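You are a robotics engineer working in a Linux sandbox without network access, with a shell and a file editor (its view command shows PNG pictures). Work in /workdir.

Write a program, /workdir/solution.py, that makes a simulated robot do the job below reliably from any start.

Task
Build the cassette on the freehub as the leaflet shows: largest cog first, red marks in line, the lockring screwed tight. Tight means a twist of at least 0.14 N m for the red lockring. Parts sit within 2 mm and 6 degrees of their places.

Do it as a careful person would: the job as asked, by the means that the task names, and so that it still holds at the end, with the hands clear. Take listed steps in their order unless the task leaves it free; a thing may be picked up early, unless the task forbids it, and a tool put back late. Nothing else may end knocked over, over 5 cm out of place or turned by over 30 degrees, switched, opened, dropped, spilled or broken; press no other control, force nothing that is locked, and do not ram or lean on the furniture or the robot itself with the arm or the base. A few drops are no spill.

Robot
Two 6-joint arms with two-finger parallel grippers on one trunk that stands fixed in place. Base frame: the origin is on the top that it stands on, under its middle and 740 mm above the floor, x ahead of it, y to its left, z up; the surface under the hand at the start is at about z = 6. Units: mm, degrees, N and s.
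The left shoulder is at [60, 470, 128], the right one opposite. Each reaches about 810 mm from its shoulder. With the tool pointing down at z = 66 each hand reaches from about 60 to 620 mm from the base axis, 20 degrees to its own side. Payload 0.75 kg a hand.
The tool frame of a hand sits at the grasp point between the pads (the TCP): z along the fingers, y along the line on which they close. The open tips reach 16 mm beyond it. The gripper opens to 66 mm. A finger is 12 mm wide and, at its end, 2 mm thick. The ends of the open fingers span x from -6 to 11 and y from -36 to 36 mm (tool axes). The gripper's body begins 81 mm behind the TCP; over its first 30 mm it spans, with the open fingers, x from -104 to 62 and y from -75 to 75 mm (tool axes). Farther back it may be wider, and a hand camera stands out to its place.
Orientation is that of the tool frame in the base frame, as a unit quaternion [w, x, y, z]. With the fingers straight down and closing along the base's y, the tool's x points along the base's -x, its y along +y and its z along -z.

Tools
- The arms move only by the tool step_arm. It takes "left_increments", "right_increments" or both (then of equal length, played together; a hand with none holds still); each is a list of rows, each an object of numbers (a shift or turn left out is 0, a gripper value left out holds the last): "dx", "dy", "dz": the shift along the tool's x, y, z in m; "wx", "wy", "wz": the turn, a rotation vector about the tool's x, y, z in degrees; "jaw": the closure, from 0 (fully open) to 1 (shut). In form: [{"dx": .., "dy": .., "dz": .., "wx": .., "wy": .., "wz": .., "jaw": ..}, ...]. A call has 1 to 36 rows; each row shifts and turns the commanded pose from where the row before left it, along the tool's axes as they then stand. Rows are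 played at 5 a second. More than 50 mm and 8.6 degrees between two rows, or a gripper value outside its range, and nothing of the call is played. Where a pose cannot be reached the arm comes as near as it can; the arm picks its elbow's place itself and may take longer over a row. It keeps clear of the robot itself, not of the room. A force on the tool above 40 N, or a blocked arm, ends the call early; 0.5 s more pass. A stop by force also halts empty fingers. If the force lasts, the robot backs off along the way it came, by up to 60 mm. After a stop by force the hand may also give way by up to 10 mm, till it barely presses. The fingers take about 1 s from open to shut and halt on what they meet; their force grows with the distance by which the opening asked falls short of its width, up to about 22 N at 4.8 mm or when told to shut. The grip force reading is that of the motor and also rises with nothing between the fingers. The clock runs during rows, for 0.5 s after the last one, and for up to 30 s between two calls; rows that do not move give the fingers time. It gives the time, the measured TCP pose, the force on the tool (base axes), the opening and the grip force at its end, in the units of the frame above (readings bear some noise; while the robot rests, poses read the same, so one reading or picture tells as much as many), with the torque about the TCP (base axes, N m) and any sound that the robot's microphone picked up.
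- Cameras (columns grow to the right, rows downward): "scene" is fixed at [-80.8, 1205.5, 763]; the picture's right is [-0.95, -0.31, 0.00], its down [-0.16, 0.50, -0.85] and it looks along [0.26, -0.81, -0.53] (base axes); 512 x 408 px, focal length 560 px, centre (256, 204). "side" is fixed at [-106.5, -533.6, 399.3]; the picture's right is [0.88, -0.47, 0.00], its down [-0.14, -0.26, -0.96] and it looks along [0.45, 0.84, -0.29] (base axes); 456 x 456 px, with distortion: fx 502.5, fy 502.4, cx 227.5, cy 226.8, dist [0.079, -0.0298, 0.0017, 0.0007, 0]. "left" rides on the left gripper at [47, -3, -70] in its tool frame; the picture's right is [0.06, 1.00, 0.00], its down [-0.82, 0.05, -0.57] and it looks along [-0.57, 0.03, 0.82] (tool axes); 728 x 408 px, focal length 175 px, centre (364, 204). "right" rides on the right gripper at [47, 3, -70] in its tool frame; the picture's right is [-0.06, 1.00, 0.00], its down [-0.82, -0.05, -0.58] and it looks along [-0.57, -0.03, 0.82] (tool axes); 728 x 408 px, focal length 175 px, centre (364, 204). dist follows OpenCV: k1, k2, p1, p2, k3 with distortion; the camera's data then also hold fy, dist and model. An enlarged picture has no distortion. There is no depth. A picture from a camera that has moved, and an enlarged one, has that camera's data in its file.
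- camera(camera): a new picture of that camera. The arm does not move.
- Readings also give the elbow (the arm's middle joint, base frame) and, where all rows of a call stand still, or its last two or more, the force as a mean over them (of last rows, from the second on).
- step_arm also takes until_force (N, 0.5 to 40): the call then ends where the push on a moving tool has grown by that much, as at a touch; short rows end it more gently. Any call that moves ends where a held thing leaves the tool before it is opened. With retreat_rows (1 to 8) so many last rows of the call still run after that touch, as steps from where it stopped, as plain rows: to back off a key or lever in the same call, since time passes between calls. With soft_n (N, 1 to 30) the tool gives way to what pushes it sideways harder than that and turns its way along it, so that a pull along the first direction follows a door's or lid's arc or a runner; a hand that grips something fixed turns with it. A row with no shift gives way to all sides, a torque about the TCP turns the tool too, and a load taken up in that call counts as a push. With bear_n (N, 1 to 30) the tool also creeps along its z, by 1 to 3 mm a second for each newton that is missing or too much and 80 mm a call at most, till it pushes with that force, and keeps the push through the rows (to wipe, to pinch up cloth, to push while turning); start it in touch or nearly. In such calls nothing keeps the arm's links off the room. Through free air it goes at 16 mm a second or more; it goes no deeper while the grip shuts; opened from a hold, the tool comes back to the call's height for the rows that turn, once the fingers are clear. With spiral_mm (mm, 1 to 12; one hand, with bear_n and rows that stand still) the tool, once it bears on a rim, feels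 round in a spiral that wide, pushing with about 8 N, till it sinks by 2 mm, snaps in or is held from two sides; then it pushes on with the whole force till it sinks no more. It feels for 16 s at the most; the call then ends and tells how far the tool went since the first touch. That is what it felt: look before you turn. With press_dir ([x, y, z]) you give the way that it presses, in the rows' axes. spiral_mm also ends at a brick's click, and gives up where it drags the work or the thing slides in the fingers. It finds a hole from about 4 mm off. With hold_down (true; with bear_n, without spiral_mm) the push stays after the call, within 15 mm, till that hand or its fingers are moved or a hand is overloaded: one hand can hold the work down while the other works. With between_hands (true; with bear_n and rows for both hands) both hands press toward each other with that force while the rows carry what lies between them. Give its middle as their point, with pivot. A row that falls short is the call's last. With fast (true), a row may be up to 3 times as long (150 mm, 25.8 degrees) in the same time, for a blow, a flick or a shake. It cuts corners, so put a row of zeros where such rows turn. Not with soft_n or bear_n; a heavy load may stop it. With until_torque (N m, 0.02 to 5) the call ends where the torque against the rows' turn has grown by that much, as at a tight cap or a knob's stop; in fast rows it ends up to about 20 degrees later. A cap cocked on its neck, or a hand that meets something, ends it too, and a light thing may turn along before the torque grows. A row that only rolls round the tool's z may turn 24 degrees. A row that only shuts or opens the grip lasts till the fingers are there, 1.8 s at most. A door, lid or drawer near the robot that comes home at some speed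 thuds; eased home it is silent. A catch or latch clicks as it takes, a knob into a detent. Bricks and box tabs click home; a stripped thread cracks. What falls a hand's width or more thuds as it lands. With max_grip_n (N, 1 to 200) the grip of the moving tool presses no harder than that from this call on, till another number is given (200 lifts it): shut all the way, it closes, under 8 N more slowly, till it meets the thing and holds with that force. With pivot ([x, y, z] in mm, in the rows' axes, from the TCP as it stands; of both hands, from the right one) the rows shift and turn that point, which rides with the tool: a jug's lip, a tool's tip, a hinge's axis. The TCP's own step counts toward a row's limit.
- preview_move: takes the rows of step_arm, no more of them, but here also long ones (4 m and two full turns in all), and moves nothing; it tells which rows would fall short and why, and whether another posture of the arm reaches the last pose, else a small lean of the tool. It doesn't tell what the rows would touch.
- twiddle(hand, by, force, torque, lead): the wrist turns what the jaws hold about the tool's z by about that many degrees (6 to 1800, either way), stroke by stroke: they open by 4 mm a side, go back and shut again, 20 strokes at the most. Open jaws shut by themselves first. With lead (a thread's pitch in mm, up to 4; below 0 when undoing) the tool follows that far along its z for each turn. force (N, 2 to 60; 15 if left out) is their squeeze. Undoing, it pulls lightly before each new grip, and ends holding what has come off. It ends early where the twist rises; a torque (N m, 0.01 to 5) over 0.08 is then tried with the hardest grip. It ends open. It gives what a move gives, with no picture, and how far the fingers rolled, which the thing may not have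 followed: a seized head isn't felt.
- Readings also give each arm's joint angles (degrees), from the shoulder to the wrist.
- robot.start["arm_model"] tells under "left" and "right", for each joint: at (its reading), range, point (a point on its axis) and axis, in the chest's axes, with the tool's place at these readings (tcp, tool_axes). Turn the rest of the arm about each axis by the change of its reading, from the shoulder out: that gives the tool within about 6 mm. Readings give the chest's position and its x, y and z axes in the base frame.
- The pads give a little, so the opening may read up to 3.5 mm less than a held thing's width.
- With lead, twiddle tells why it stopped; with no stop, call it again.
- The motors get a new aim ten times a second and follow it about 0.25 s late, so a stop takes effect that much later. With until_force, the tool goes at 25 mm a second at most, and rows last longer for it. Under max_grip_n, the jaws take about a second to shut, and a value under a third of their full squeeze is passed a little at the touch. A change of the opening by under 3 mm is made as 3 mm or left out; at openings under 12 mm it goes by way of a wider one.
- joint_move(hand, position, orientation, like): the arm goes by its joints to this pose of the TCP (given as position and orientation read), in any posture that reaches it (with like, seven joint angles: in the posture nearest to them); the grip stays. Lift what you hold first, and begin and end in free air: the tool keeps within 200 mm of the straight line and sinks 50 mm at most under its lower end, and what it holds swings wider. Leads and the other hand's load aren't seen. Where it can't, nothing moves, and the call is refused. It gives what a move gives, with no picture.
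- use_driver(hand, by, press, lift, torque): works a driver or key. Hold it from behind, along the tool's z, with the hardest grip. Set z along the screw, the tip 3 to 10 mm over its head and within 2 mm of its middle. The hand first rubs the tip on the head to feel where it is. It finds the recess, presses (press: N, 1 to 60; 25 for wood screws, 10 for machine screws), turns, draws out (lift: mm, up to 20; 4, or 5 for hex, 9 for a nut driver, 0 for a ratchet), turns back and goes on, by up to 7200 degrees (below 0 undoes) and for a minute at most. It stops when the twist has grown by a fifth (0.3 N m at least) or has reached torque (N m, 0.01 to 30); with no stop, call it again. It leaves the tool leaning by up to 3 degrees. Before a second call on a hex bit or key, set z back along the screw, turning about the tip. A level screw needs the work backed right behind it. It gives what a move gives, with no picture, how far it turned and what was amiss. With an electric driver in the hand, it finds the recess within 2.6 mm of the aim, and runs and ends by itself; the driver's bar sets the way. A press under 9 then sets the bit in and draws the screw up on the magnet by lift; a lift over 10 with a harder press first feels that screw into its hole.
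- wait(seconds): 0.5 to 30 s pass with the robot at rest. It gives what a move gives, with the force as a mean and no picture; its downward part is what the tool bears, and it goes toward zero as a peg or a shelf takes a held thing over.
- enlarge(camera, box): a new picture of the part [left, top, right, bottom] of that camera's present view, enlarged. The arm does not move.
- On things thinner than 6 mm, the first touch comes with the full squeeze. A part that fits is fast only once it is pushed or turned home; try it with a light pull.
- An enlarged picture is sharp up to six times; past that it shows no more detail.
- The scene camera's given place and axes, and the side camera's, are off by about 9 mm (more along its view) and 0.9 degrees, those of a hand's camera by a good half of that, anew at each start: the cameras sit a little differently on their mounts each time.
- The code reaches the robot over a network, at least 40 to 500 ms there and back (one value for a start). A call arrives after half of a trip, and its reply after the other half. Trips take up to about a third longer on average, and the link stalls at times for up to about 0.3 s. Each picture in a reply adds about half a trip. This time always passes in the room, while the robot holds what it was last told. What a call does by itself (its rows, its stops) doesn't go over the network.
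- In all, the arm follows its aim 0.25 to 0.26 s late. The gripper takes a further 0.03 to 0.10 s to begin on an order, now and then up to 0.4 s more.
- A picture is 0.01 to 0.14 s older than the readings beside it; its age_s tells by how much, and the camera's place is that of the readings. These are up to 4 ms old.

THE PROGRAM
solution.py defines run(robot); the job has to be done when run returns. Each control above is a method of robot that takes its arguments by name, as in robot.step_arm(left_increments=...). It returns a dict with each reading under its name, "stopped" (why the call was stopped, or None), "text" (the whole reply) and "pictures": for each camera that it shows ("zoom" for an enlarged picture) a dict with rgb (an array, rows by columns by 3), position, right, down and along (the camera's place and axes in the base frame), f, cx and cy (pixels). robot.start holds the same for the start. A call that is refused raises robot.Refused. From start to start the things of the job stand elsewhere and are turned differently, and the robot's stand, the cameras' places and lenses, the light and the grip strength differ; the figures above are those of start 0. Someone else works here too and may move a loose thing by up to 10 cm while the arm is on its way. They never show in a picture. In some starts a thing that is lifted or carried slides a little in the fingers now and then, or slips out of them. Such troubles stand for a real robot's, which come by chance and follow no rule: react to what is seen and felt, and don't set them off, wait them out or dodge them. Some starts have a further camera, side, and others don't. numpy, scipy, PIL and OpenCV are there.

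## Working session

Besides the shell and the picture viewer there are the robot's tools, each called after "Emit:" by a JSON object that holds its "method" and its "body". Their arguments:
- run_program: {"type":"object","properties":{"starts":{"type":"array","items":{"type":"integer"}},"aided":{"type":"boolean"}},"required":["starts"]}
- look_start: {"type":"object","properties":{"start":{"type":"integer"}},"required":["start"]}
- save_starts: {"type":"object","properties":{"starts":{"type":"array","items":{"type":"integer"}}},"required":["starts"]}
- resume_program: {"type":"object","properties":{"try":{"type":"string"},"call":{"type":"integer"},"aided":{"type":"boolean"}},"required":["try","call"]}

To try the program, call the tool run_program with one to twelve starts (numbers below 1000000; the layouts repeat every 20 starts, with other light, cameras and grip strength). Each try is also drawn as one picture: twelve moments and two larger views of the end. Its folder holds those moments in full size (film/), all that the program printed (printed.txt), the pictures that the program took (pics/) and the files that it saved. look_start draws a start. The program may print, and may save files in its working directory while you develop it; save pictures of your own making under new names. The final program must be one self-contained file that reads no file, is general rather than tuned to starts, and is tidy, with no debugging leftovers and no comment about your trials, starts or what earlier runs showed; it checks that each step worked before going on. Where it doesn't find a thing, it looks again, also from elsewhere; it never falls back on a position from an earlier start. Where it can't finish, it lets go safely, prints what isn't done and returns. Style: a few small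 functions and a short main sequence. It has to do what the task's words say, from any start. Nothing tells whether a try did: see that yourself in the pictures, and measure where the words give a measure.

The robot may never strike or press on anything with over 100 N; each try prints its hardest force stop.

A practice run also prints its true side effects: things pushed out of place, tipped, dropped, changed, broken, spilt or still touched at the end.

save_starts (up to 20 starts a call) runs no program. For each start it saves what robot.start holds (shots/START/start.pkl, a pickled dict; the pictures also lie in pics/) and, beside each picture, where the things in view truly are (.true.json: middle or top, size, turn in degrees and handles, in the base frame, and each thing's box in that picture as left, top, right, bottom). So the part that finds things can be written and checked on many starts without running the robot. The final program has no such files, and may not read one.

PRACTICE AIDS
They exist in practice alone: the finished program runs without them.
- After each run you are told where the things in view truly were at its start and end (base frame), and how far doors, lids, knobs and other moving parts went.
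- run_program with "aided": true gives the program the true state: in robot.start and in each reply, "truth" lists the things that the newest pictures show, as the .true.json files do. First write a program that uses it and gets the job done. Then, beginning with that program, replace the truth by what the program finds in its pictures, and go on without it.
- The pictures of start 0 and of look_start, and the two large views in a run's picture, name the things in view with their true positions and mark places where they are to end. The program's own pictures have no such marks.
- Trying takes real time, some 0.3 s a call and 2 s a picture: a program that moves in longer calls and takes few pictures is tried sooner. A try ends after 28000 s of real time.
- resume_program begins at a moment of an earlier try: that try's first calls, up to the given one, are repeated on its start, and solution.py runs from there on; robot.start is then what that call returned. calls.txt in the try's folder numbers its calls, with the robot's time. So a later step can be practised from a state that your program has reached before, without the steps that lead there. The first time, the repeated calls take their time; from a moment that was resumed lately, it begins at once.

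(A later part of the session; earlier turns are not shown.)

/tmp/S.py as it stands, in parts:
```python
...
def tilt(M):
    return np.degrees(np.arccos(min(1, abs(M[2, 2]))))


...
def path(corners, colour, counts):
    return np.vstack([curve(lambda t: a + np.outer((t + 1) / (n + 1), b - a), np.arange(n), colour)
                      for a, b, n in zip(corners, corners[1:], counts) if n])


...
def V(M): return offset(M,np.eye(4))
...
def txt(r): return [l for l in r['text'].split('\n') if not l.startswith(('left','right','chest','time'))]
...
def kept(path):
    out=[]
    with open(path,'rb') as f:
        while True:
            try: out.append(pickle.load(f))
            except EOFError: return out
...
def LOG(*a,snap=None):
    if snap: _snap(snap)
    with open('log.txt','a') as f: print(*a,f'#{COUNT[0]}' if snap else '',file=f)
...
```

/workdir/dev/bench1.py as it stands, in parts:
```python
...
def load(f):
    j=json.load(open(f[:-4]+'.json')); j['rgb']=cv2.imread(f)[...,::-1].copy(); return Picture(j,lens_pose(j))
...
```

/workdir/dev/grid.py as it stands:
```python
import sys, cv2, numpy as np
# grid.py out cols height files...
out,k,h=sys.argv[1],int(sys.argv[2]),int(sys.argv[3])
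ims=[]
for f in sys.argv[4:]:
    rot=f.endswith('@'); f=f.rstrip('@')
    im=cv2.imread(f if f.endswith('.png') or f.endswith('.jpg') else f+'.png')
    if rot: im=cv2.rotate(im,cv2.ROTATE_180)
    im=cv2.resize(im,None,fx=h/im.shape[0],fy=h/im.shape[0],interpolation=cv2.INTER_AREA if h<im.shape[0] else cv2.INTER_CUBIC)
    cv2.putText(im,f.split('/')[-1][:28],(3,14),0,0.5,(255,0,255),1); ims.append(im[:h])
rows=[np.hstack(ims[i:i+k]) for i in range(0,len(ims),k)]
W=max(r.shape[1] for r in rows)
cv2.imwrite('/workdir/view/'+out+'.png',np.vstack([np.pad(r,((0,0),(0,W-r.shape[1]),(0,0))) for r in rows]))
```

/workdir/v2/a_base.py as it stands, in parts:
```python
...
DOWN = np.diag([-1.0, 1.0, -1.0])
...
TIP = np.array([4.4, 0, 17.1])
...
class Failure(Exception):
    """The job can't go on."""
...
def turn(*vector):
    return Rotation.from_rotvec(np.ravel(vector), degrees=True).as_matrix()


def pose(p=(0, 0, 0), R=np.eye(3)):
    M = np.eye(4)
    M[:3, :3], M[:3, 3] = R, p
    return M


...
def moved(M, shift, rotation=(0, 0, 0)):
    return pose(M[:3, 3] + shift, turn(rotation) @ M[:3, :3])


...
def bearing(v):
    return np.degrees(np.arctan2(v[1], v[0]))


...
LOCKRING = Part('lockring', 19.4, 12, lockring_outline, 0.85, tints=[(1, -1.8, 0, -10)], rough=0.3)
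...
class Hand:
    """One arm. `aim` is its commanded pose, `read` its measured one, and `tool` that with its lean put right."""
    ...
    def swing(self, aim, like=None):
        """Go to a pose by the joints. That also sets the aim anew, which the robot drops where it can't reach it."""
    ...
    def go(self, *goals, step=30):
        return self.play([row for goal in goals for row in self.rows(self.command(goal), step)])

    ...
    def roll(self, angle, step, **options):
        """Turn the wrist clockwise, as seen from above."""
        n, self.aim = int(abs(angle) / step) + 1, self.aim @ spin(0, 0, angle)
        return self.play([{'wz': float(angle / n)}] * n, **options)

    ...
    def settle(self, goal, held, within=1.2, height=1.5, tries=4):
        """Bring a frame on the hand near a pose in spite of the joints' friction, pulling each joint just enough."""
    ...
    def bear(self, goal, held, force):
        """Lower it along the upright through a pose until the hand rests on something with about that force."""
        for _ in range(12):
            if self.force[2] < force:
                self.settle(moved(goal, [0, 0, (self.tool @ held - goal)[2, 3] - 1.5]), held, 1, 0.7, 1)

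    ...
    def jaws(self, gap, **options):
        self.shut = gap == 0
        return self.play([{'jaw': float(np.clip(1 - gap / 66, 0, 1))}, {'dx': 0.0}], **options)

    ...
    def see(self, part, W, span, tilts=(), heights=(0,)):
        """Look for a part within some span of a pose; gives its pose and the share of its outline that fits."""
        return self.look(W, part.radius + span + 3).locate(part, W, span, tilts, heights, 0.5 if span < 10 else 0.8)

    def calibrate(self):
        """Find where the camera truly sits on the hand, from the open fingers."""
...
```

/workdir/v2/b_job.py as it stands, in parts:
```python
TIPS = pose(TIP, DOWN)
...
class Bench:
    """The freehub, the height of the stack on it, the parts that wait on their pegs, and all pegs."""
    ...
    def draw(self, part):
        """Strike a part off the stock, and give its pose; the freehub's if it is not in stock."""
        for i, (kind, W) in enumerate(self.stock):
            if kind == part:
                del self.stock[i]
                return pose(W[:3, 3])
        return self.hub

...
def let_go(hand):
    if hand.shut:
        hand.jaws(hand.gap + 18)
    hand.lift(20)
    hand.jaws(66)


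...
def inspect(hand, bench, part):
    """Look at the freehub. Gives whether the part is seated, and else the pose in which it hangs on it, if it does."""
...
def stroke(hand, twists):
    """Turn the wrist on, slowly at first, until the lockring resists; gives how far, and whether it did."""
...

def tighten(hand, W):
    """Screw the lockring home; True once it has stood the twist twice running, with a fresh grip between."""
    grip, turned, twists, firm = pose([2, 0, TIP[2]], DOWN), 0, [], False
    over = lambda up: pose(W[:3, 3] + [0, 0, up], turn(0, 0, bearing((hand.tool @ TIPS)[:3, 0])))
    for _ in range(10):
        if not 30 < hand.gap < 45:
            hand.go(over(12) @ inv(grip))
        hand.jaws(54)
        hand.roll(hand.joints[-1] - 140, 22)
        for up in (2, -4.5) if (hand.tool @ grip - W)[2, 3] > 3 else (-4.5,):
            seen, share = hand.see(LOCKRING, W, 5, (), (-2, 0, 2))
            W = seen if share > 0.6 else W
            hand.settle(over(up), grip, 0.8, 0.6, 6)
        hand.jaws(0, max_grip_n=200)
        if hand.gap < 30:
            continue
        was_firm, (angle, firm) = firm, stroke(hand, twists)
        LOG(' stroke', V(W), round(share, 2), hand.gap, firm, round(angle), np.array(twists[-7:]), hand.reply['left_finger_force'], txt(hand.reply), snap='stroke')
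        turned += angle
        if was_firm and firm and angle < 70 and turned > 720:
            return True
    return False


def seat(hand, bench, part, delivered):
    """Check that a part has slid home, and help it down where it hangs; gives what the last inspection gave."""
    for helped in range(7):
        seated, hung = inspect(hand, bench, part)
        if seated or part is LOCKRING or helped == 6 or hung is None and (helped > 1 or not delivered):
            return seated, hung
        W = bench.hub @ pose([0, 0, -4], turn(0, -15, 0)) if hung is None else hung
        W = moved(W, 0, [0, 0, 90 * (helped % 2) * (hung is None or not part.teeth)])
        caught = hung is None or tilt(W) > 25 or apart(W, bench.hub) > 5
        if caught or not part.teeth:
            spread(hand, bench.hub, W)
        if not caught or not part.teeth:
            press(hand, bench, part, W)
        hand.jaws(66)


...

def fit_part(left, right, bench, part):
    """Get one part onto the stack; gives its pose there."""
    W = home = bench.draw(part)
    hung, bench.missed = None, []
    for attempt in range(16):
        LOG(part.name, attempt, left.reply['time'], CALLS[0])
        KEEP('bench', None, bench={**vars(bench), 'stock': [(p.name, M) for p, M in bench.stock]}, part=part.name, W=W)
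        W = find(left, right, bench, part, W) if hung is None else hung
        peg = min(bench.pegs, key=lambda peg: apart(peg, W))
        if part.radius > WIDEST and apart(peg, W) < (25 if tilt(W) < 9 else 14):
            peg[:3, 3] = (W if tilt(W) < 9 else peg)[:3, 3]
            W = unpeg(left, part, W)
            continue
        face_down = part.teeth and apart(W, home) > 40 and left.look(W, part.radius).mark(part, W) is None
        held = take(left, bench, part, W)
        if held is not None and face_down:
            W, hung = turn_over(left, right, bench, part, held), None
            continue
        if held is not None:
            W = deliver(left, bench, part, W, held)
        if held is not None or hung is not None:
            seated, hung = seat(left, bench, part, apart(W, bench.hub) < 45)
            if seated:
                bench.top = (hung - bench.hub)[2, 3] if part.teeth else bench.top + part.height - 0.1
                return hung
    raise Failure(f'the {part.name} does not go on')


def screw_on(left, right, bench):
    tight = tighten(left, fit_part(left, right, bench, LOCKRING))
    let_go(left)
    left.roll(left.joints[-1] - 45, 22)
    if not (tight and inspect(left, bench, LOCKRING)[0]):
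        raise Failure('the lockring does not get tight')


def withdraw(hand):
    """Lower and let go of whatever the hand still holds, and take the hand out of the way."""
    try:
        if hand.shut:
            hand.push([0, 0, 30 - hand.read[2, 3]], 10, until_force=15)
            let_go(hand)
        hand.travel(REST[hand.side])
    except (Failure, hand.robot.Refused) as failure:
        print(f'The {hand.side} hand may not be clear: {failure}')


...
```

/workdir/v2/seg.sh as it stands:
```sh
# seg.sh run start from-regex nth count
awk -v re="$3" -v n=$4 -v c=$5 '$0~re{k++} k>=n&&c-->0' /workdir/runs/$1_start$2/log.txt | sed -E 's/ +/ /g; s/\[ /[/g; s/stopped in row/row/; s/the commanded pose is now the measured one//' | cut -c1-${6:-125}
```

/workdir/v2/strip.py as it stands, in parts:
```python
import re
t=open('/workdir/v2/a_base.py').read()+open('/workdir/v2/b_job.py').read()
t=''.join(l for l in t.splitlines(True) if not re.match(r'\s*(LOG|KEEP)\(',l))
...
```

```bash
cd /workdir; grep -A22 "lifted \[ *-0.0" runs/058_start77/log.txt | tail -24 | sed -E 's/ +/ /g' | cut -c1-170; ls runs/058_start77 | grep -E "^(14[0-9]|s14)" | head -20; ls runs/058_start77 | head -5; for s in 70 72 73 74 75 76 78 79; do echo $s; grep -E "LOCK|stroke" runs/058_start$s/log.txt | sed -E 's/ +/ /g; s/(\.[0-9])[0-9]+/\1/g' | cut -c1-110; done
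```

```text
 hub [306.59 215.27 72.61 -0.33 -0.41 -0.66] 0.77 miss [-0.81 0.18 12.08 0.09 0.47 -0.35] 803 
 held [-0.84 0.07 7.69 -1.42 -1.64 0.85] 0.7 
 hub [306.65 215.49 72.41 -0.1 -0.54 -0.52] 0.78 miss [-0.05 0.22 0.29 -0.27 0.09 -0.54] 807 #101
 RELEASE 12-tooth cog [-0.05 0.22 0.29 -0.27 0.09 -0.54] up 1.5 tool [ 1.06 1.17 -1.91] 1 
 hub [306.43 214.73 72.51 -0. -0. -0.94] 0.83 
 SEAT 12-tooth cog [-0.09 0.04 -0.01 -0.04 -0.24 -0.48] 0.64 #102
--
 lifted [-0.08 0.24 7.91 -0.1 -0.99 70.03] 0.9 38.0 #140
 held [-0.79 0.1 8.93 0.59 -0.09 0. ] 0.97 #141
 hub [306.86 215.29 72.5 -0.27 -0.55 -0.57] 0.62 miss [-1.2 0.07 10.02 0.59 1.37 -0.01] 1038 
 held [-0.75 0.11 8.87 0.54 0.2 0. ] 0.8 
 hub [306.99 215.74 72.5 -0.19 -0.63 -0.48] 0.58 miss [-0.33 0.27 3.55 -0.01 0.47 0.09] 1043 #142
 held [-0.48 0.1 8.71 0.65 0.63 0. ] 0.76 
 hub [306.99 215.86 72.41 -0.1 -0.68 -0.41] 0.57 miss [ 0.32 -0.02 0.23 0.25 0.49 0.03] 1051 
 RELEASE lockring [ 0.32 -0.02 0.23 0.25 0.49 0.03] up -2 tool [-0.51 -0.81 -0.39] 2 
 hub [306.39 214.73 72.44 -0. 0. -0.94] 0.37 
 LOCK [ 1.91 0.35 6.75 0.09 -0.55 0.03] 0.92 #143
 stroke [307.05 215.74 79.13 0.43 -0.11 -0.9 ] 0.97 37.8 False 276 [-0.01 -0.03 0.01 0.05 0.05 0.06 0.03] 30.9 [] #144
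 stroke [307.44 215.8 79.19 0.47 -0.16 -0.9 ] 0.99 37.2 False 276 [-0.07 -0.04 0.13 -0.02 0. 0.04 -0.04] 31.2 [] #145
 stroke [307.25 215.08 82.37 0.02 -9.97 -0.95] 0.95 37.2 False 276 [ 0.1 0.12 -0.06 0.07 0.01 0.04 -0.03] 31.2 [] #146
 stroke [307.25 215.08 82.37 0.02 -9.97 -0.95] 0.58 37.2 False 276 [ 0.04 0.02 0. -0.02 0.02 -0.02 0. ] 31.1 [] #147
 stroke [313.17 220.85 83.28 0.15 -0.19 -0.94] 0.98 37.8 False 275 [ 0.03 0.09 0.06 -0.06 0.08 0.06 0.09] 31.1 [] #148
 stroke [317.05 223.43 83.13 -4.29 6.31 -0.94] 0.9 38.0 False 276 [-0.03 -0.01 -0.1 -0.04 0.07 0.04 0.07] 31.1 [] #149
FAILED the lockring does not get tight 
140_lifted.jpg
141_held.jpg
142_hubtop.jpg
143_lock.jpg
144_stroke.jpg
145_stroke.jpg
146_stroke.jpg
147_stroke.jpg
148_stroke.jpg
149_stroke.jpg
001_hub.jpg
002_found.jpg
003_found.jpg
004_near.jpg
005_lifted.jpg
70
 LOCK [ 1.3 -0.3 6.6 0.0 -0.1 -0. ] 1.0 #124
 stroke [308.5 214.5 78.8 -0.3 0.5 1.4] 0.9 37.7 False 276 [ 0.0 -0.0 0.0 0.0 0.0 0.0 0.0] 33.6 [] #125
 stroke [308.6 214.3 77.9 -0.0 0.6 1.4] 0.9 37.0 False 276 [0.0 0.0 0.0 0.0 0.0 0.1 0.0] 32.8 [] #126
 stroke [308.7 214.5 77.1 -0.1 0.5 1.4] 0.8 37.4 False 275 [ 0.1 0.1 0.0 0.1 -0. -0.0 0.1] 32.7 [] #127
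 stroke [308.6 214.3 76.6 -0.0 0.4 1.4] 0.9 37.1 True 257 [ 0.1 0.1 0.0 0.0 0.1 0.1 -0.2] 33.8 ['stopped in ro
 stroke [308.7 214.6 75.9 -0.4 0.4 1.4] 0.9 37.9 True 2 [ 0.1 0.0 0.0 0.1 0.1 -0.2 -0.1] 33.1 ['stopped in row
 LOCK [ 1.3 -0.1 3.2 0.1 0.0 -0. ] 1.0 #130
72
 LOCK [ 1.5 0.0 6.3 0.0 -0.0 -0. ] 1.0 #126
 stroke [308.2 210.3 78.1 -0.1 -0.2 -1.1 ] 0.8 37.7 False 276 [0.0 0.1 0.1 0.1 0.0 0.1 0.1 ] 26.0 [] #127
 stroke [307.9 210.6 77.4 -0.2 -0.2 -1.1 ] 0.9 37.1 False 276 [0.0 0.1 0.0 0.0 0.0 0.0 0.0] 26.0 [] #128
 stroke [308.0 210.8 76.7 -0.1 -0.2 -1.1 ] 0.9 37.7 False 275 [0.0 0.1 0.0 0.0 0.0 0.0 0.0] 26.0 [] #129
 stroke [307.8 210.4 76. -0.4 -0.1 -1.1 ] 0.9 37.4 True 268 [ 0.1 0.1 0.0 0.1 0.1 -0.0 -0.2] 26.3 ['stopped in
 stroke [308.2 210.1 75.3 -0.3 -0.3 -1.1 ] 0.8 37.7 True 1 [ 0.1 0.0 0.1 0.1 -0.0 -0.2 -0.1] 26.5 ['stopped in
 LOCK [1.4 0.1 3.1 0.1 0.0 0. ] 1.0 #132
73
 LOCK [ 1.6 0.0 6.5 0.1 -0.3 -0. ] 0.9 #151
 stroke [261.7 218.4 76.5 0.0 -0.1 -0.9] 0.9 37.8 False 276 [0.0 0.0 0.1 0.0 0.0 0.0 0.0] 33.5 [] #152
 stroke [261.5 218.5 75.7 0.1 -0.0 -0.9] 0.9 37.2 False 276 [0.1 0.0 0.0 0.1 0.0 0.0 0.0] 33.1 [] #153
 stroke [261.7 218.6 74.9 0.4 -0.1 -0.9] 0.9 37.5 False 276 [ 0.0 0.0 0.1 0.0 -0.0 0.0 0.0] 33.5 [] #154
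 stroke [261.5 218.7 73.7 0.5 -0.0 -0.9] 1.0 37.0 True 265 [ 0.0 0.1 0.1 0. 0.0 0.1 -0.2] 33.5 ['stopped in ro
 stroke [261.5 218.6 73.6 0.2 -0.1 -0.9] 0.9 37.8 True 1 [ 0.1 0.1 0. 0.0 0.1 -0.2 -0.0] 32.7 ['stopped in row
 LOCK [ 1.3 0.0 3.2 0.0 0.1 -0.0] 0.9 #157
74
 LOCK [ 1.9 0.1 5.9 0.2 -0.3 0.0] 0.9 #149
 stroke [310.8 217.3 77.0 -0.1 0. -2.8] 0.9 37.2 False 276 [ 0.1 0.2 0.1 -0.0 0. -0. 0.0] 30.7 [] #150
 stroke [310.6 217.3 76.0 0.1 0.2 -2.8] 0.9 37.5 False 276 [ 0.0 0.0 -0. -0.0 -0.0 0.0 0.1] 32.9 [] #151
 stroke [310.8 217.5 75.3 0.2 0.1 -2.8] 0.9 37.5 False 276 [-0.0 0. 0.0 0.0 0.1 0.1 0.1 ] 32.8 [] #152
 stroke [310.7 217.3 74.5 0.1 0.2 -2.8] 0.9 37.8 True 232 [0.1 0. 0.0 0.0 0.0 0.1 0.2] 32.7 [] #153
 stroke [310.7 217.4 73.9 0.1 0.0 -2.8] 0.9 37.2 True 15 [ 0. 0.0 0.0 0.0 0.1 0.2 -0.0] 33.0 ['stopped in row 
 LOCK [ 1.3 -0.0 3.2 0.1 -0.1 -0. ] 0.9 #155
75
 LOCK [ 1.2 0.0 6.9 0.1 -0.0 -0. ] 0.9 #142
 stroke [303.8 208.7 79.5 -0.1 0.1 3.3] 0.9 37.7 False 276 [ 0.0 0.0 0.0 -0.0 -0.0 0.1 0.0] 32.5 [] #143
 stroke [304.1 208.2 79.1 -0.1 0.2 3.3] 0.9 36.9 False 276 [0.1 0.0 0.0 0.0 0.0 0.1 0.1] 33.0 [] #144
 stroke [304. 208.7 78.2 -0.3 0.1 3.3] 0.9 37.2 False 275 [ 0.0 0.0 0.0 0.0 0.0 -0.0 0.1] 30.4 [] #145
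 stroke [303.9 208.6 77.3 -0.0 0.0 3.3] 0.9 37.2 True 273 [-0.0 0.0 0.0 0. 0.1 0.1 0.4] 31.1 [] #146
 stroke [304.1 208.9 76.8 -0.2 -0.1 3.3] 0.9 37.4 True 5 [ 0.0 0.0 0. 0.1 0.1 0.4 -0.1] 32.8 ['stopped in row 
 LOCK [ 0.8 -0.0 3.9 0.0 0.3 -0.0] 0.9 #148
76
 LOCK [ 1.2 -0.0 6.6 0.0 0.1 -0.0] 1.0 #150
 stroke [309.2 215.3 79.5 -0.3 0.0 1.7] 0.8 38.0 False 276 [ 0.0 0.0 0.0 0.0 0.0 -0.0 0.0] 32.4 [] #151
 stroke [309.3 215.8 79.3 -0.0 0.1 1.7] 0.9 38.0 False 276 [ 0.1 0.0 0.0 0.0 -0.0 -0.0 0.1] 32.0 [] #152
 stroke [309.4 215.6 78.5 -0.1 0.0 1.7] 0.9 37.1 False 276 [0.0 0.1 0.0 0.1 0.1 0.0 0.0] 31.6 [] #153
 stroke [309.4 215.8 77.8 -0.1 0.0 1.7] 0.9 37.8 False 276 [0.1 0.1 0.0 0.0 0.0 0.0 0.1] 31.7 [] #154
 stroke [309.5 215.8 76.7 0.2 0.2 1.7] 0.9 34.1 True 275 [ 0.0 0.0 -0.0 0.0 0.0 0.1 0.2] 30.9 [] #155
 stroke [309.3 215.9 76.5 -0.4 0.1 1.7] 0.9 37.3 True 1 [ 0.0 -0.0 0.0 0.0 0.1 0.2 -0.0] 31.8 ['stopped in row
 LOCK [ 1.4 0.3 4.0 0.2 0.0 -0.0] 0.9 #157
78
 LOCK [ 0.1 -0.2 7.5 0.0 -0.1 -0.0] 1.0 #143
 stroke [310.0 211.6 77.7 0.2 0.4 -0.5] 1.0 37.0 False 276 [-0.0 -0.0 0.0 0.0 -0. -0.0 -0.0] 32.6 [] #144
 stroke [309.9 211.7 77.6 0.1 0.6 -0.5] 0.9 37.4 False 275 [0.0 0.0 0.0 0.0 0.0 0.1 0.1] 31.8 [] #145
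 stroke [309.9 211.7 77.1 0.0 0.2 -0.5] 0.9 37.2 False 276 [0.0 0.0 0.1 0.0 0.0 0.0 0.0] 31.2 [] #146
 stroke [309.9 211.8 76.2 0.1 0.5 -0.5] 0.8 37.8 False 276 [0.1 0.1 0.0 0.0 0.1 0.0 0.0] 33.3 [] #147
 stroke [310.1 211.7 75.4 0.2 0.3 -0.5] 0.9 36.8 True 266 [-0. 0.1 0.1 0.0 0.0 0.1 -0.1] 33.4 ['stopped in row
 stroke [310.0 211.8 74.9 -0.1 0.2 -0.5] 0.9 37.2 True 3 [ 0.1 0.1 0.0 0.0 0.1 -0.1 -0.1] 32.8 ['stopped in ro
 LOCK [ 1.3 -0.0 3.2 0.1 0.0 -0.0] 0.9 #150
79
 LOCK [ -8.2 2.4 15.3 -17.2 5.6 0.1 ] 0 #128
 LOCK [ 1.2 0.0 6.4 0.1 -0.2 -0.0] 0.9 #134
 stroke [311.3 217.7 78.1 0.0 0.0 2.5] 0.9 37.5 False 276 [0.0 0.0 0.0 0.0 0.0 0.0 0. ] 28.0 [] #135
 stroke [311.2 217.5 78.2 0.0 0.1 2.5] 0.9 37.2 False 275 [ 0.0 0.1 0.0 0.0 0.0 0.0 -0.0] 26.8 [] #136
 stroke [311.2 217.5 77.5 0.2 0.2 2.5] 0.9 37.8 False 275 [ 0.0 0.0 0.0 0.0 -0.0 0.1 0.1] 28.8 [] #137
 stroke [311.2 217.6 77.0 -0.0 0.0 2.5] 0.9 37.8 False 275 [0.0 0.0 0.0 0. 0.1 0.0 0.1 ] 29.0 [] #138
 stroke [311.1 217.6 75.9 0.1 0.0 2.5] 0.9 37.2 True 256 [ 0.0 0.0 0.0 0. 0.0 0.1 -0.1] 27.9 ['stopped in row 
 stroke [311.2 217.8 75.6 -0.1 0.1 2.5] 0.9 37.5 True 10 [ 0.0 0.0 0. 0.0 0.1 -0.1 -0.1 ] 27.7 ['stopped in ro
 LOCK [ 1.0 -0.1 3.3 0.1 0.0 0.0] 0.9 #141
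```

```bash
cd /workdir; python dev/grid.py g77 4 300 runs/058_start77/14[2-9]_*.jpg; cat > /tmp/t.py <<'E'
import sys; sys.path.insert(0,'/tmp')
import S, numpy as np, glob
np.set_printoptions(precision=1, suppress=True, linewidth=200)
def show(st, n):
    tr=S.kept(glob.glob(f'runs/058_start{st}/trace.pkl')[0])
    i=[k for k,r in enumerate(tr) if r[8]=='roll'][0]
    for r in tr[i:i+n]:
        print(r[1], (r[2]@S.TIPS)[:3,3], (r[3]@S.TIPS)[:3,3], round(S.tilt(r[3]),1), round(r[4][-1]), r[5], r[6], r[8])
show(77, 50)
E
python /tmp/t.py
```

```text
1824.4 [309.9 210.   91.4] [306.3 212.3  86.6] 4.3 140 [-4.8  4.8 -0.4] 54.0 roll
1825.5 [305.5 213.5  84.7] [304.  215.   76.1] 4.2 140 [10.3 -8.9 -0.3] 54.0 settle
1826.5 [307.2 212.   88.4] [302.9 216.   76.2] 4.3 140 [ 0.4  0.3 -6.5] 54.0 settle
1827.5 [309.6 209.8  92. ] [304.7 213.3  79.3] 4.4 139 [ 1.8  0.  -7.6] 54.0 settle
1828.4 [312.2 209.   93.5] [307.9 212.   81.9] 3.7 140 [ 4.  -4.1 -4. ] 54.0 settle
1829.4 [310.2 210.   84.9] [306.4 213.2  80.4] 3.9 140 [-7.1  7.1 -1.1] 54.0 settle
1830.4 [310.4 208.8  91.6] [306.2 212.9  81.5] 3.9 140 [-2.7  2.1 -6.1] 54.0 settle
1831.5 [305.1 213.9  71.8] [303.8 214.5  70.6] 4.5 139 [ 0.6 -1.4  5.1] 54.0 settle
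1832.5 [308.7 212.8  80.5] [304.8 215.8  70.5] 4.2 139 [ 5.3 -6.1 -2.9] 54.0 settle
1833.4 [309.5 210.3  83.5] [305.5 215.1  71.2] 4.0 140 [ 3.  -2.8 -5.3] 54.0 settle
1834.4 [310.2 208.6  86. ] [306.3 213.8  73.3] 3.9 140 [ 0.6 -0.7 -7. ] 54.0 settle
1835.4 [310.4 207.4  87.1] [306.7 212.5  75. ] 4.0 139 [ 1.7 -2.4 -5.1] 54.0 settle
1836.9 [310.4 207.4  87.1] [307.1 212.2  75.5] 4.0 139 [ 5.2 -3.9 -0.4] 37.8 jaws
1839.5 [308.6 207.5  87.2] [305.9 212.   76.4] 3.9 115 [ 0.7 -1.1 -1. ] 37.8 roll
1841.2 [306.1 209.4  87.1] [304.3 213.5  78.1] 3.9 73 [ 0.7  1.2 -3. ] 37.8 roll
1843.0 [305.5 212.5  86.9] [304.1 215.4  78.3] 4.2 32 [ 2.4 -1.5 -3.8] 37.8 roll
1844.8 [307.1 215.2  86.7] [304.1 217.   78.7] 4.4 -10 [ 1.3 -0.9 -2.7] 37.8 roll
1846.6 [310.1 216.1  86.5] [307.6 218.   78.7] 4.2 -53 [ 4.2 -3.7 -0.9] 37.8 roll
1848.3 [313.  214.8  86.5] [310.4 216.5  78.7] 4.3 -94 [ 2.8 -4.1 -0.5] 37.8 roll
1850.1 [314.2 211.9  86.7] [312.1 213.3  78.9] 4.3 -136 [ 5.4 -5.  -1. ] 37.8 roll
1851.5 [314.2 211.9  86.7] [311.8 213.6  79. ] 4.2 -137 [ 1.2 -1.8 -2.8] 53.8 jaws
1854.8 [310.5 207.4  87.1] [308.4 208.7  79.6] 4.1 140 [ 5.7 -4.8 -0.9] 53.8 roll
1856.0 [305.1 216.3  71.6] [303.4 214.7  69.8] 4.2 140 [ 0.7 -1.9  5.4] 53.8 settle
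1856.9 [308.2 213.4  80.7] [304.6 216.2  69.9] 4.4 139 [ 0.8 -0.8 -4.6] 53.8 settle
1857.9 [309.5 210.8  84.1] [306.4 214.   72. ] 4.1 140 [ 4.1 -3.1 -3.9] 53.8 settle
1858.9 [309.9 209.3  86.1] [306.4 213.3  72.8] 4.0 139 [ 0.8 -0.8 -6.1] 53.8 settle
1859.9 [310.5 209.2  87.6] [307.4 212.4  74.5] 4.0 139 [ 0.3 -0.8 -7.3] 53.8 settle
1861.4 [310.5 209.2  87.6] [307.3 211.7  75.9] 3.9 140 [ 5.  -3.6 -0.4] 37.2 jaws
1864.0 [308.7 209.4  87.6] [306.  211.9  76.5] 3.9 116 [ 4.6 -5.1  0.6] 37.2 roll
1865.8 [306.2 211.2  87.6] [303.8 213.6  77. ] 4.1 74 [ 4.3 -4.8 -1.3] 37.2 roll
1867.5 [305.5 214.3  87.4] [303.5 215.3  77.7] 4.1 32 [ 3.  -3.8 -7.7] 37.2 roll
1869.3 [307.1 217.   87.2] [304.9 217.4  78.3] 4.1 -10 [ 3.5 -2.9 -5.7] 37.2 roll
1871.1 [310.2 218.   87. ] [307.2 217.8  78.2] 4.2 -52 [ 2.8 -4.8 -3.2] 37.2 roll
1872.8 [313.  216.6  87. ] [309.9 217.6  78.4] 4.0 -94 [ 0.7 -1.4 -4.6] 37.2 roll
1874.6 [314.3 213.7  87.1] [312.3 214.9  78.5] 4.1 -136 [ 3.3 -3.5 -0.9] 37.2 roll
1876.0 [314.3 213.7  87.1] [312.2 214.3  78.6] 4.3 -137 [ 7.2 -6.   0.3] 54.2 jaws
1879.3 [310.5 209.2  87.6] [308.8 210.8  79.2] 4.1 140 [ 1.8 -1.1 -3.9] 54.2 roll
1880.5 [307.6 211.8  78.1] [308.2 212.1  77.4] 4.0 140 [0.7 0.2 3.1] 54.2 settle
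1881.4 [306.  210.9  84. ] [305.9 211.8  77.6] 4.0 140 [ 4.7 -3.8 -1.2] 54.2 settle
1882.8 [306.  210.9  84. ] [306.4 212.9  77.4] 4.0 140 [ 4.2 -3.3  0.3] 37.2 jaws
1885.4 [304.2 211.   84.1] [304.9 213.1  77.7] 3.9 117 [ 5.  -3.5 -0.6] 37.2 roll
1887.1 [301.7 212.9  84.1] [303.7 214.   78.1] 3.9 75 [ 7.3 -5.7  0.4] 37.2 roll
1888.9 [301. 216.  84.] [301.4 213.9  78.8] 3.9 32 [ 6.2 -7.6  0.4] 37.2 roll
1890.7 [302.6 218.7  83.8] [300.2 216.4  78.5] 4.1 -9 [ 7.1 -8.5  3.2] 37.2 roll
1892.5 [305.6 219.7  83.6] [303.7 219.7  78.2] 4.1 -51 [ 3.  -3.6  0. ] 37.2 roll
1894.3 [308.5 218.4  83.5] [306.8 218.7  78.1] 4.2 -93 [ 0.1 -1.  -0.1] 37.2 roll
1896.1 [309.7 215.5  83.6] [309.  215.4  78.1] 4.0 -136 [ 4.3 -4.9  1.8] 37.2 roll
1897.5 [309.7 215.5  83.6] [309.1 215.8  78. ] 4.0 -135 [ 1.  -0.7 -0.2] 54.2 jaws
1900.8 [306.  210.9  84. ] [304.7 211.9  77.3] 3.9 140 [ 6.8 -8.   0.7] 54.2 roll
1902.0 [306.8 211.7  78.9] [303.7 212.9  75.1] 4.1 139 [-4.9  5.2 -0.4] 54.2 settle
```

View /workdir/view/g77.png

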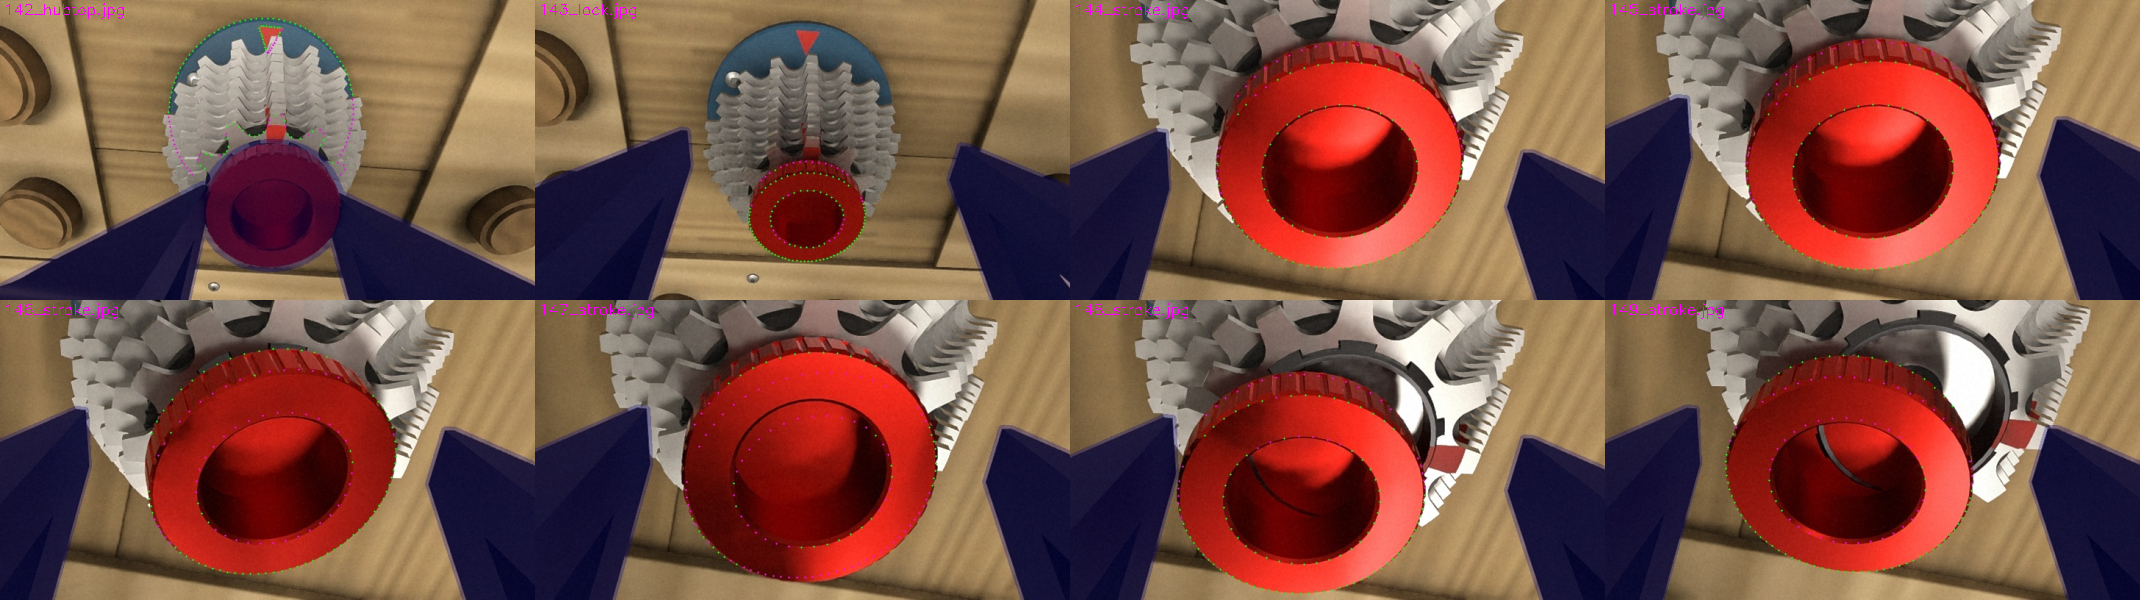

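```bash
cd /workdir; python dev/grid.py g71 3 400 runs/058_start71/13[789]_*.jpg runs/058_start71/140_*.jpg $(ls runs/058_start71/film/* | tail -2); grep -l "out of reach" runs/*/log.txt | while read f; do echo $f $(grep -E "found" $f | tail -2 | cut -c1-40 | tr '\n' ' ') $(grep FAILED $f); done | sed -E 's/ +/ /g'
```

```text
runs/058_start71/log.txt found [610.4 -54.27 2.24 1.31 -2 found [694.42 -55.15 6.35 1.03 1 FAILED the lockring lies out of reach
```

View /workdir/view/g71.png

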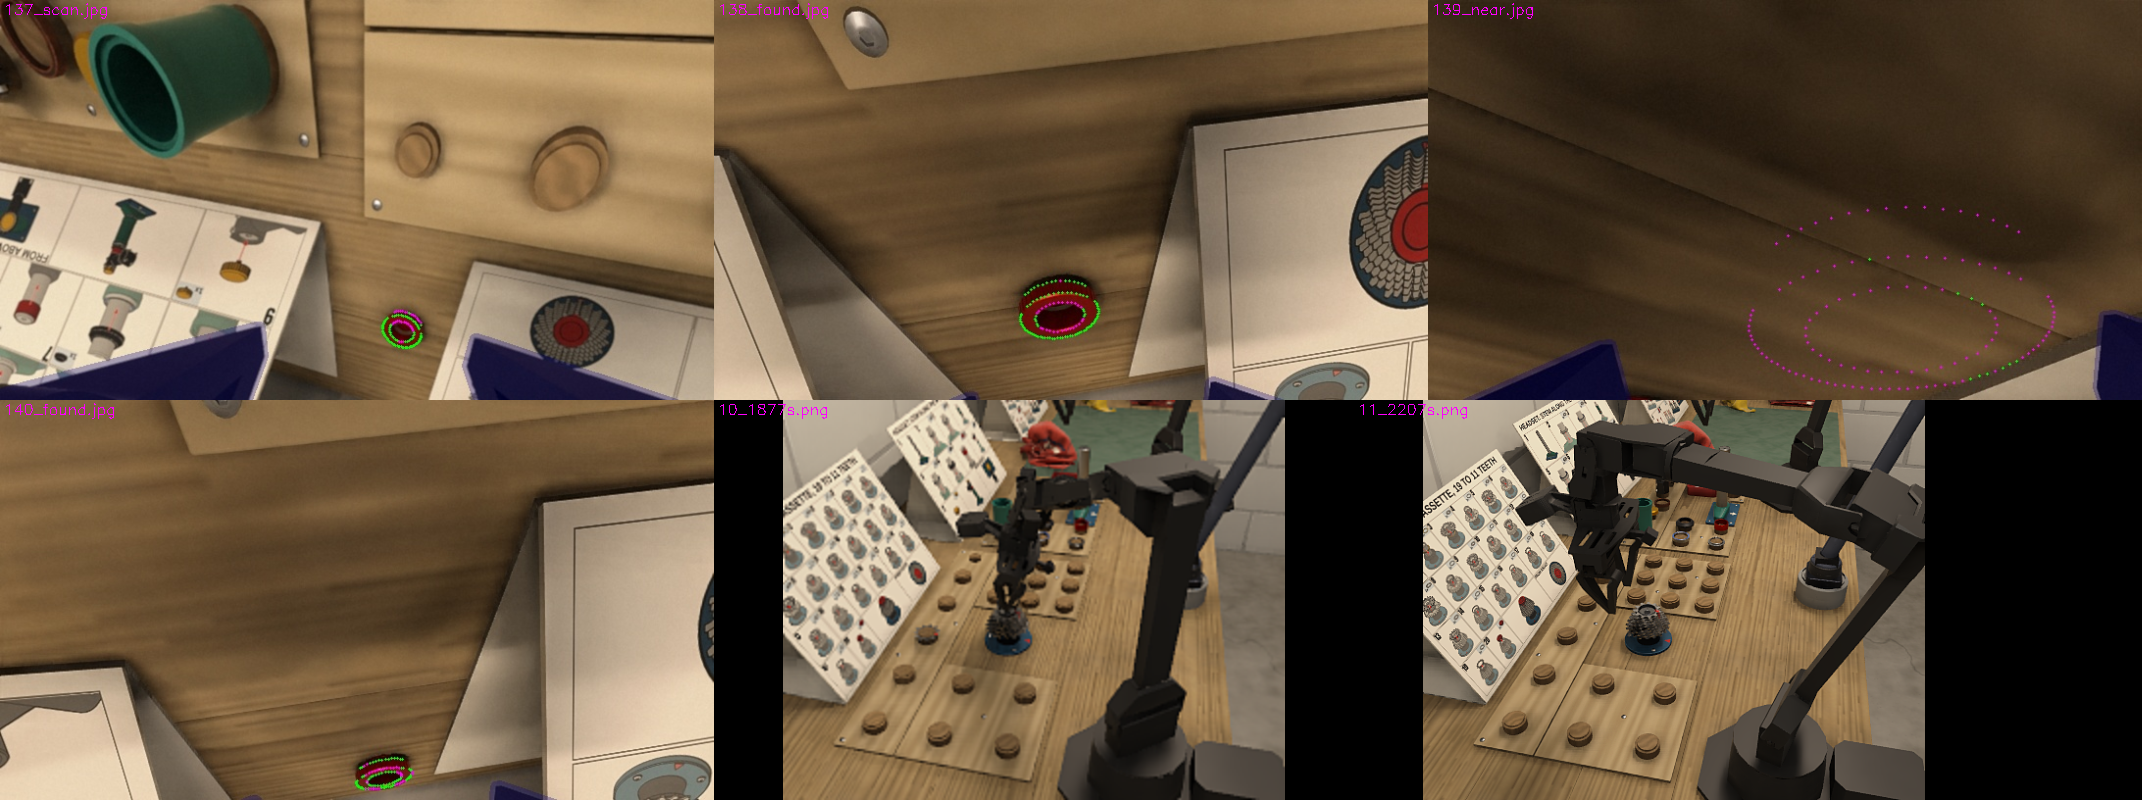

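```bash
cd /workdir/v2; cat x8.py; cp a_base.py a_base_v12.py; cp b_job.py b_job_v12.py; python - <<'E'
s=open('b_job.py').read()
i=s.index('def tighten('); j=s.index('def seat(')
s=s[:i]+'''def tighten(hand, W):
    """Screw the lockring home; True once it has stood the twist twice running, with a fresh grip between."""
    grip, twists, firm = pose([2, 0, TIP[2]], DOWN), [], False
    over = lambda up: pose(W[:3, 3] + [0, 0, up], turn(0, 0, bearing((hand.tool @ TIPS)[:3, 0])))
    for _ in range(10):
        if not 30 < hand.gap < 45:
            hand.go(over(12) @ inv(grip))
        hand.jaws(54)
        hand.roll(hand.joints[-1] - 140, 22)
        for up in (2, -4.5) if (hand.tool @ grip - W)[2, 3] > 3 else (-4.5,):
            seen, share = hand.see(LOCKRING, W, 5, (), (-2, 0, 2))
            if share > 0.6 and (tilt(seen) > 6 or (seen - W)[2, 3] > 2.5):
                return False
            W = seen if share > 0.6 else W
            hand.settle(over(up), grip, 0.8, 0.6, 6)
        hand.jaws(0, max_grip_n=200)
        if hand.gap < 30:
            continue
        hand.bear(hand.tool, np.eye(4), 4.5)
        was_firm, (angle, firm) = firm, stroke(hand, twists)
        LOG(' stroke', V(W), round(share, 2), hand.gap, firm, round(angle), np.array(twists[-7:]), hand.force, txt(hand.reply), snap='stroke')
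        if was_firm and firm and angle < 70:
            return True
    return False


'''+s[j:]
i=s.index('def screw_on('); j=s.index('def withdraw(')
s=s[:i]+'''def screw_on(left, right, bench):
    """Set the lockring on and tighten it; set it on anew if it has missed the thread."""
    seated, W = False, None
    for _ in range(4):
        tight = tighten(left, W if seated else fit_part(left, right, bench, LOCKRING, W))
        let_go(left)
        left.roll(left.joints[-1] - 45, 22)
        seated, W = inspect(left, bench, LOCKRING)
        if tight and seated and (W - bench.hub)[2, 3] < 5:
            return
    raise Failure('the lockring does not get tight')


'''+s[j:]
s=s.replace('''def fit_part(left, right, bench, part):
    """Get one part onto the stack; gives its pose there."""
    W = home = bench.draw(part)
    hung, bench.missed = None, []
''','''def fit_part(left, right, bench, part, hung=None):
    """Get one part onto the stack, from the bench or from where it hangs on the freehub; gives its pose there."""
    W = home = bench.draw(part)
    bench.missed = []
''')
open('b_job.py','w').write(s)
E
grep -n "def fit_part" -A5 b_job.py; grep -c . ../runs/058_start77/calls.txt; grep -n "wz" ../runs/058_start77/calls.txt | head -0; awk '$0~/18[12][0-9]\./' ../runs/058_start77/calls.txt | cut -c1-120 | head -20
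```

```text
def run(robot):
    left, right, bench = Hand(robot, 'left'), Hand(robot, 'right', 580), Bench()
    left.calibrate(); right.calibrate()
    right.travel(REST['right'])
    bench.hub = find_hub(left, bench)
    parts = [SHIM] + [part for teeth in range(19, 10, -1) for part in (cog(teeth), SPACER)][:-1]
    bench.take_stock(left, parts)
    find_depot(left, right, bench)
    try:
        W = find(left, right, bench, LOCKRING, bench.hub)
        held = take(left, bench, LOCKRING, W)
        set_down(left, LOCKRING, pose([68, -8, W[2, 3]+1], turn(0,0,0)), held)
        LOG('--- moved')
        bench.top = -2
        W = find(left, right, bench, LOCKRING, pose([140,30,12]))
        for k in range(4):
            held = take(left, bench, LOCKRING, W)
            if held is not None: break
            W = find(left, right, bench, LOCKRING, W)
        deliver(left, bench, LOCKRING, W, held)
        LOG(seat(left, bench, LOCKRING, True)[0])
    except (Failure, robot.Refused) as failure:
        print('FAILED', failure)
    withdraw(right); withdraw(left)
515:def fit_part(left, right, bench, part, hung=None):
516-    """Get one part onto the stack, from the bench or from where it hangs on the freehub; gives its pose there."""
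517-    W = home = bench.draw(part)
518-    bench.missed = []
519-    for attempt in range(16):
520-        LOG(part.name, attempt, left.reply['time'], CALLS[0])
1472
1318 1811.4 s step_arm
1319 1811.4 s enlarge
1320 1812.9 s step_arm
1321 1813.8 s step_arm
1322 1814.8 s step_arm
1323 1816.2 s step_arm
1324 1817.8 s step_arm
1325 1817.8 s enlarge
1326 1821.3 s step_arm
1327 1822.6 s step_arm
1328 1824.4 s step_arm
1329 1824.5 s enlarge
1330 1825.5 s step_arm
1331 1826.5 s step_arm
1332 1827.5 s step_arm
1333 1828.4 s step_arm
1334 1829.4 s step_arm
```

```bash
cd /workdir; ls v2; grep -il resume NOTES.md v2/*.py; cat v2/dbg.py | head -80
```

```text
a_base.py
a_base_v10.py
a_base_v11.py
a_base_v12.py
a_base_v3.py
a_base_v5.py
a_base_v6.py
a_base_v7.py
a_base_v8.py
a_base_v9.py
b_job.py
b_job_old.py
b_job_v10.py
b_job_v11.py
b_job_v12.py
b_job_v3.py
b_job_v4.py
b_job_v5.py
b_job_v6.py
b_job_v7.py
b_job_v8.py
b_job_v9.py
bias.py
dbg.py
dist.py
ed.py
final.py
hung.py
lg.sh
mk.sh
mv.py
seg.sh
sh.sh
shove.py
slides.py
sm.py
strip.py
t1.py
t2.py
tr.py
x1.py
x2.py
x3.py
x4.py
x5.py
x6.py
x7.py
x8.py
x9.py
v2/x7.py

# ---------------- dev only
import pickle, time, sys
np.set_printoptions(precision=2, suppress=True, linewidth=200)
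LAST={}; COUNT=[0]; VERB=[0]; CALLS=[0]
def V(M): return offset(M,np.eye(4))
_fit=Picture.fit
def _dfit(self,outline,W,*a,**k):
    W2,q=_fit(self,outline,W,*a,**k); LAST.update(pic=self,outline=outline,W=W2,q=q); return W2,q
Picture.fit=_dfit
_init=Picture.__init__
def _dinit(self,shot,lens): _init(self,shot,lens); self.raw=shot['rgb']
Picture.__init__=_dinit
def overlay(pic,outline,W,im=None):
    if im is None:
        im=pic.raw[...,::-1].copy(); m=np.isnan(pic.image[...,0]); im[m]=(im[m]*.7+[40,0,0]).astype('u1')
    e=outline(apply(inv(W),pic.lens[:3,3])); u,n,at,seen,found,glow=pic.edges(e,W,2)
    for (x,y),g,s in zip(u,found&(abs(at)<1),seen):
        if s and 0<=x<im.shape[1]-1 and 0<=y<im.shape[0]-1: cv2.circle(im,(int(round(x)),int(round(y))),1,(0,255,0) if g else (255,0,255),-1)
    return im
_locate=Picture.locate
def _dlocate(self,part,*a,**k):
    W,q=_locate(self,part,*a,**k); LAST.update(pic=self,outline=part.outline,W=W,q=q); return W,q
Picture.locate=_dlocate
def snap(name):
    COUNT[0]+=1; cv2.imwrite(f'{COUNT[0]:03d}_{name}.jpg',overlay(LAST['pic'],LAST['outline'],LAST['W']))
def side(robot,name,X,half=60,cam='side'):
    if cam not in robot.start['pictures']: cam='scene'
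    w=robot.start['pictures'][cam]; p=Picture(w,lens_pose(w)); u=p.pixels(np.array(X,float)); h=half*w['f']/norm(p.lens[:3,3]-X); H,W=w['rgb'].shape[:2]
    r=robot.enlarge(camera=cam,box=[int(v) for v in (max(0,u[0]-h),max(0,u[1]-h),min(W,u[0]+h),min(H,u[1]+h))])
    COUNT[0]+=1; cv2.imwrite(f'{COUNT[0]:03d}_{name}.jpg',r['pictures']['zoom']['rgb'][...,::-1])
    return r
_note=Hand.note
def _dnote(self,reply):
    self.reply=reply; CALLS[0]+=1
    if reply.get('stopped'): LOG('   STOP',self.side,reply['stopped'],reply[self.side+'_position'])
    r=_note(self,reply)
    if hasattr(self,'aim'):
        with open('trace.pkl','ab') as f: pickle.dump((self.side,reply['time'],self.aim,self.read,self.joints,self.force,self.gap,self.jacobian(),sys._getframe(2).f_code.co_name),f)
    return r
Hand.note=_dnote
def txt(r): return [l for l in r['text'].split('\n') if not l.startswith(('left','right','chest','time'))]
def state(h,tag):
    r=h.reply; s=h.side
    print(tag,'t',r['time'],'p',h.read[:3,3],'lag',offset(h.read,h.aim),'F',r[s+'_wrist_force'],'gap',h.gap,r[s+'_finger_force'],txt(r))
def pack(pic): return dict(jpg=cv2.imencode('.png',pic.raw)[1],mask=cv2.imencode('.png',np.isnan(pic.image[...,0]).astype('u1'))[1],f=pic.f,centre=pic.centre,lens=pic.lens)
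def unpack(d):
    p=Picture(dict(rgb=cv2.imdecode(d['jpg'],1),f=d['f'],cx=d['centre'][0]+.5,cy=d['centre'][1]+.5),d['lens']); p.image[cv2.imdecode(d['mask'],0)>0]=np.nan; return p
def keep(tag,pic,**kw):
    with open('kept.pkl','ab') as f: pickle.dump(dict(tag=tag,pic=pic and pack(pic),**kw),f)
def kept(path):
    out=[]
    with open(path,'rb') as f:
        while True:
            try: out.append(pickle.load(f))
            except EOFError: return out
_snap=snap
def LOG(*a,snap=None):
    if snap: _snap(snap)
    with open('log.txt','a') as f: print(*a,f'#{COUNT[0]}' if snap else '',file=f)
KEEP=keep
PARTS=[99]
```

```bash
cd /workdir; cat v2/x7.py; cat v2/mk.sh; sed -n 1455,1472p runs/058_start77/calls.txt; awk '$2>1876 && $2<1881' runs/058_start77/calls.txt; ls shots | head -30
```

```text
def resumed(robot):
    robot.start['pictures']={s:robot.camera(camera=s)['pictures'][s] for s in ('left','right')}
    robot.start.setdefault('arm_model',pickle.load(open('/workdir/shots/0/start.pkl','rb'))['arm_model'])
    return Hand(robot, 'left'), Hand(robot, 'right', 580)
def run(robot):
    left, right = resumed(robot)
    right.calibrate()
    right.swing(right.read)
    right.back=440
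    goal=pose([582,-36,51])@inv(TIPS)
    raised = lambda M: moved(M, [0, 0, max(0, 135 - M[2, 3])])
    for g in (raised(right.tool),raised(goal),moved(goal,[0,0,30]),goal,goal):
        right.go(g)
        pic=right.look(pose([620,-40,0]),100)
        M,q=pic.locate(LOCKRING,pose([620,-40,12]),100,(),(-6,0,6),1)
        LOG(V(right.tool@TIPS),V(M),q,right.force,right.joints,snap='f')
cd /workdir/v2 && cat a_base.py b_job.py dbg.py "$@" > ../solution.py && python -m py_compile ../solution.py && echo ok
1455 2002.0 s step_arm
1456 2003.0 s step_arm
1457 2004.8 s step_arm
1458 2005.7 s step_arm
1459 2005.8 s enlarge
1460 2006.8 s step_arm
1461 2007.8 s step_arm
1462 2008.8 s step_arm
1463 2009.8 s step_arm
1464 2010.7 s step_arm
1465 2011.7 s step_arm
1466 2013.4 s step_arm
1467 2014.8 s step_arm
1468 2015.8 s step_arm
1469 2017.5 s step_arm
1470 2019.3 s step_arm
1471 2020.7 s step_arm
1472 2023.2 s step_arm
1367 1879.3 s step_arm
1368 1879.4 s enlarge
1369 1880.5 s step_arm
0
1
10
11
12
13
14
15
16
17
18
19
2
3
4
5
6
7
8
9
```

```bash
cd /workdir/v2; cat > x10.py <<'E'
def resumed(robot):
    robot.start['pictures']={s:robot.camera(camera=s)['pictures'][s] for s in ('left','right')}
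    robot.start.setdefault('arm_model',pickle.load(open('/workdir/shots/0/start.pkl','rb'))['arm_model'])
    return Hand(robot, 'left'), Hand(robot, 'right', 580)
def run(robot):
    left, right = resumed(robot)
    tr=[r for r in kept('/workdir/runs/058_start77/trace.pkl') if r[0]=='left' and r[8]=='go' and abs(r[1]-1817.8)<0.5][0]
    left.lean = DOWN @ tr[2][:3,:3].T
    left.swing(moved(left.read,[0,0,40])); left.roll(left.joints[-1]-45, 22); left.jaws(66); left.calibrate(); right.calibrate()
    right.swing(right.read)
    k=[d for d in kept('/workdir/runs/058_start77/kept.pkl') if d['tag']=='bench'][-1]
    bench=Bench(); vars(bench).update(k['bench']); bench.stock=[]
    right.back = bench.back
    try:
        seated, W = inspect(left, bench, LOCKRING)
        print(seated, V(W))
        for _ in range(4):
            tight = tighten(left, W if seated else fit_part(left, right, bench, LOCKRING, W))
            let_go(left)
            left.roll(left.joints[-1] - 45, 22)
            seated, W = inspect(left, bench, LOCKRING)
            print(tight, seated, V(W))
            if tight and seated and (W - bench.hub)[2, 3] < 5:
                break
    except (Failure, robot.Refused) as failure:
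        print('FAILED', failure)
    withdraw(right); withdraw(left)
E
sh mk.sh x10.py
```

```text
ok
```

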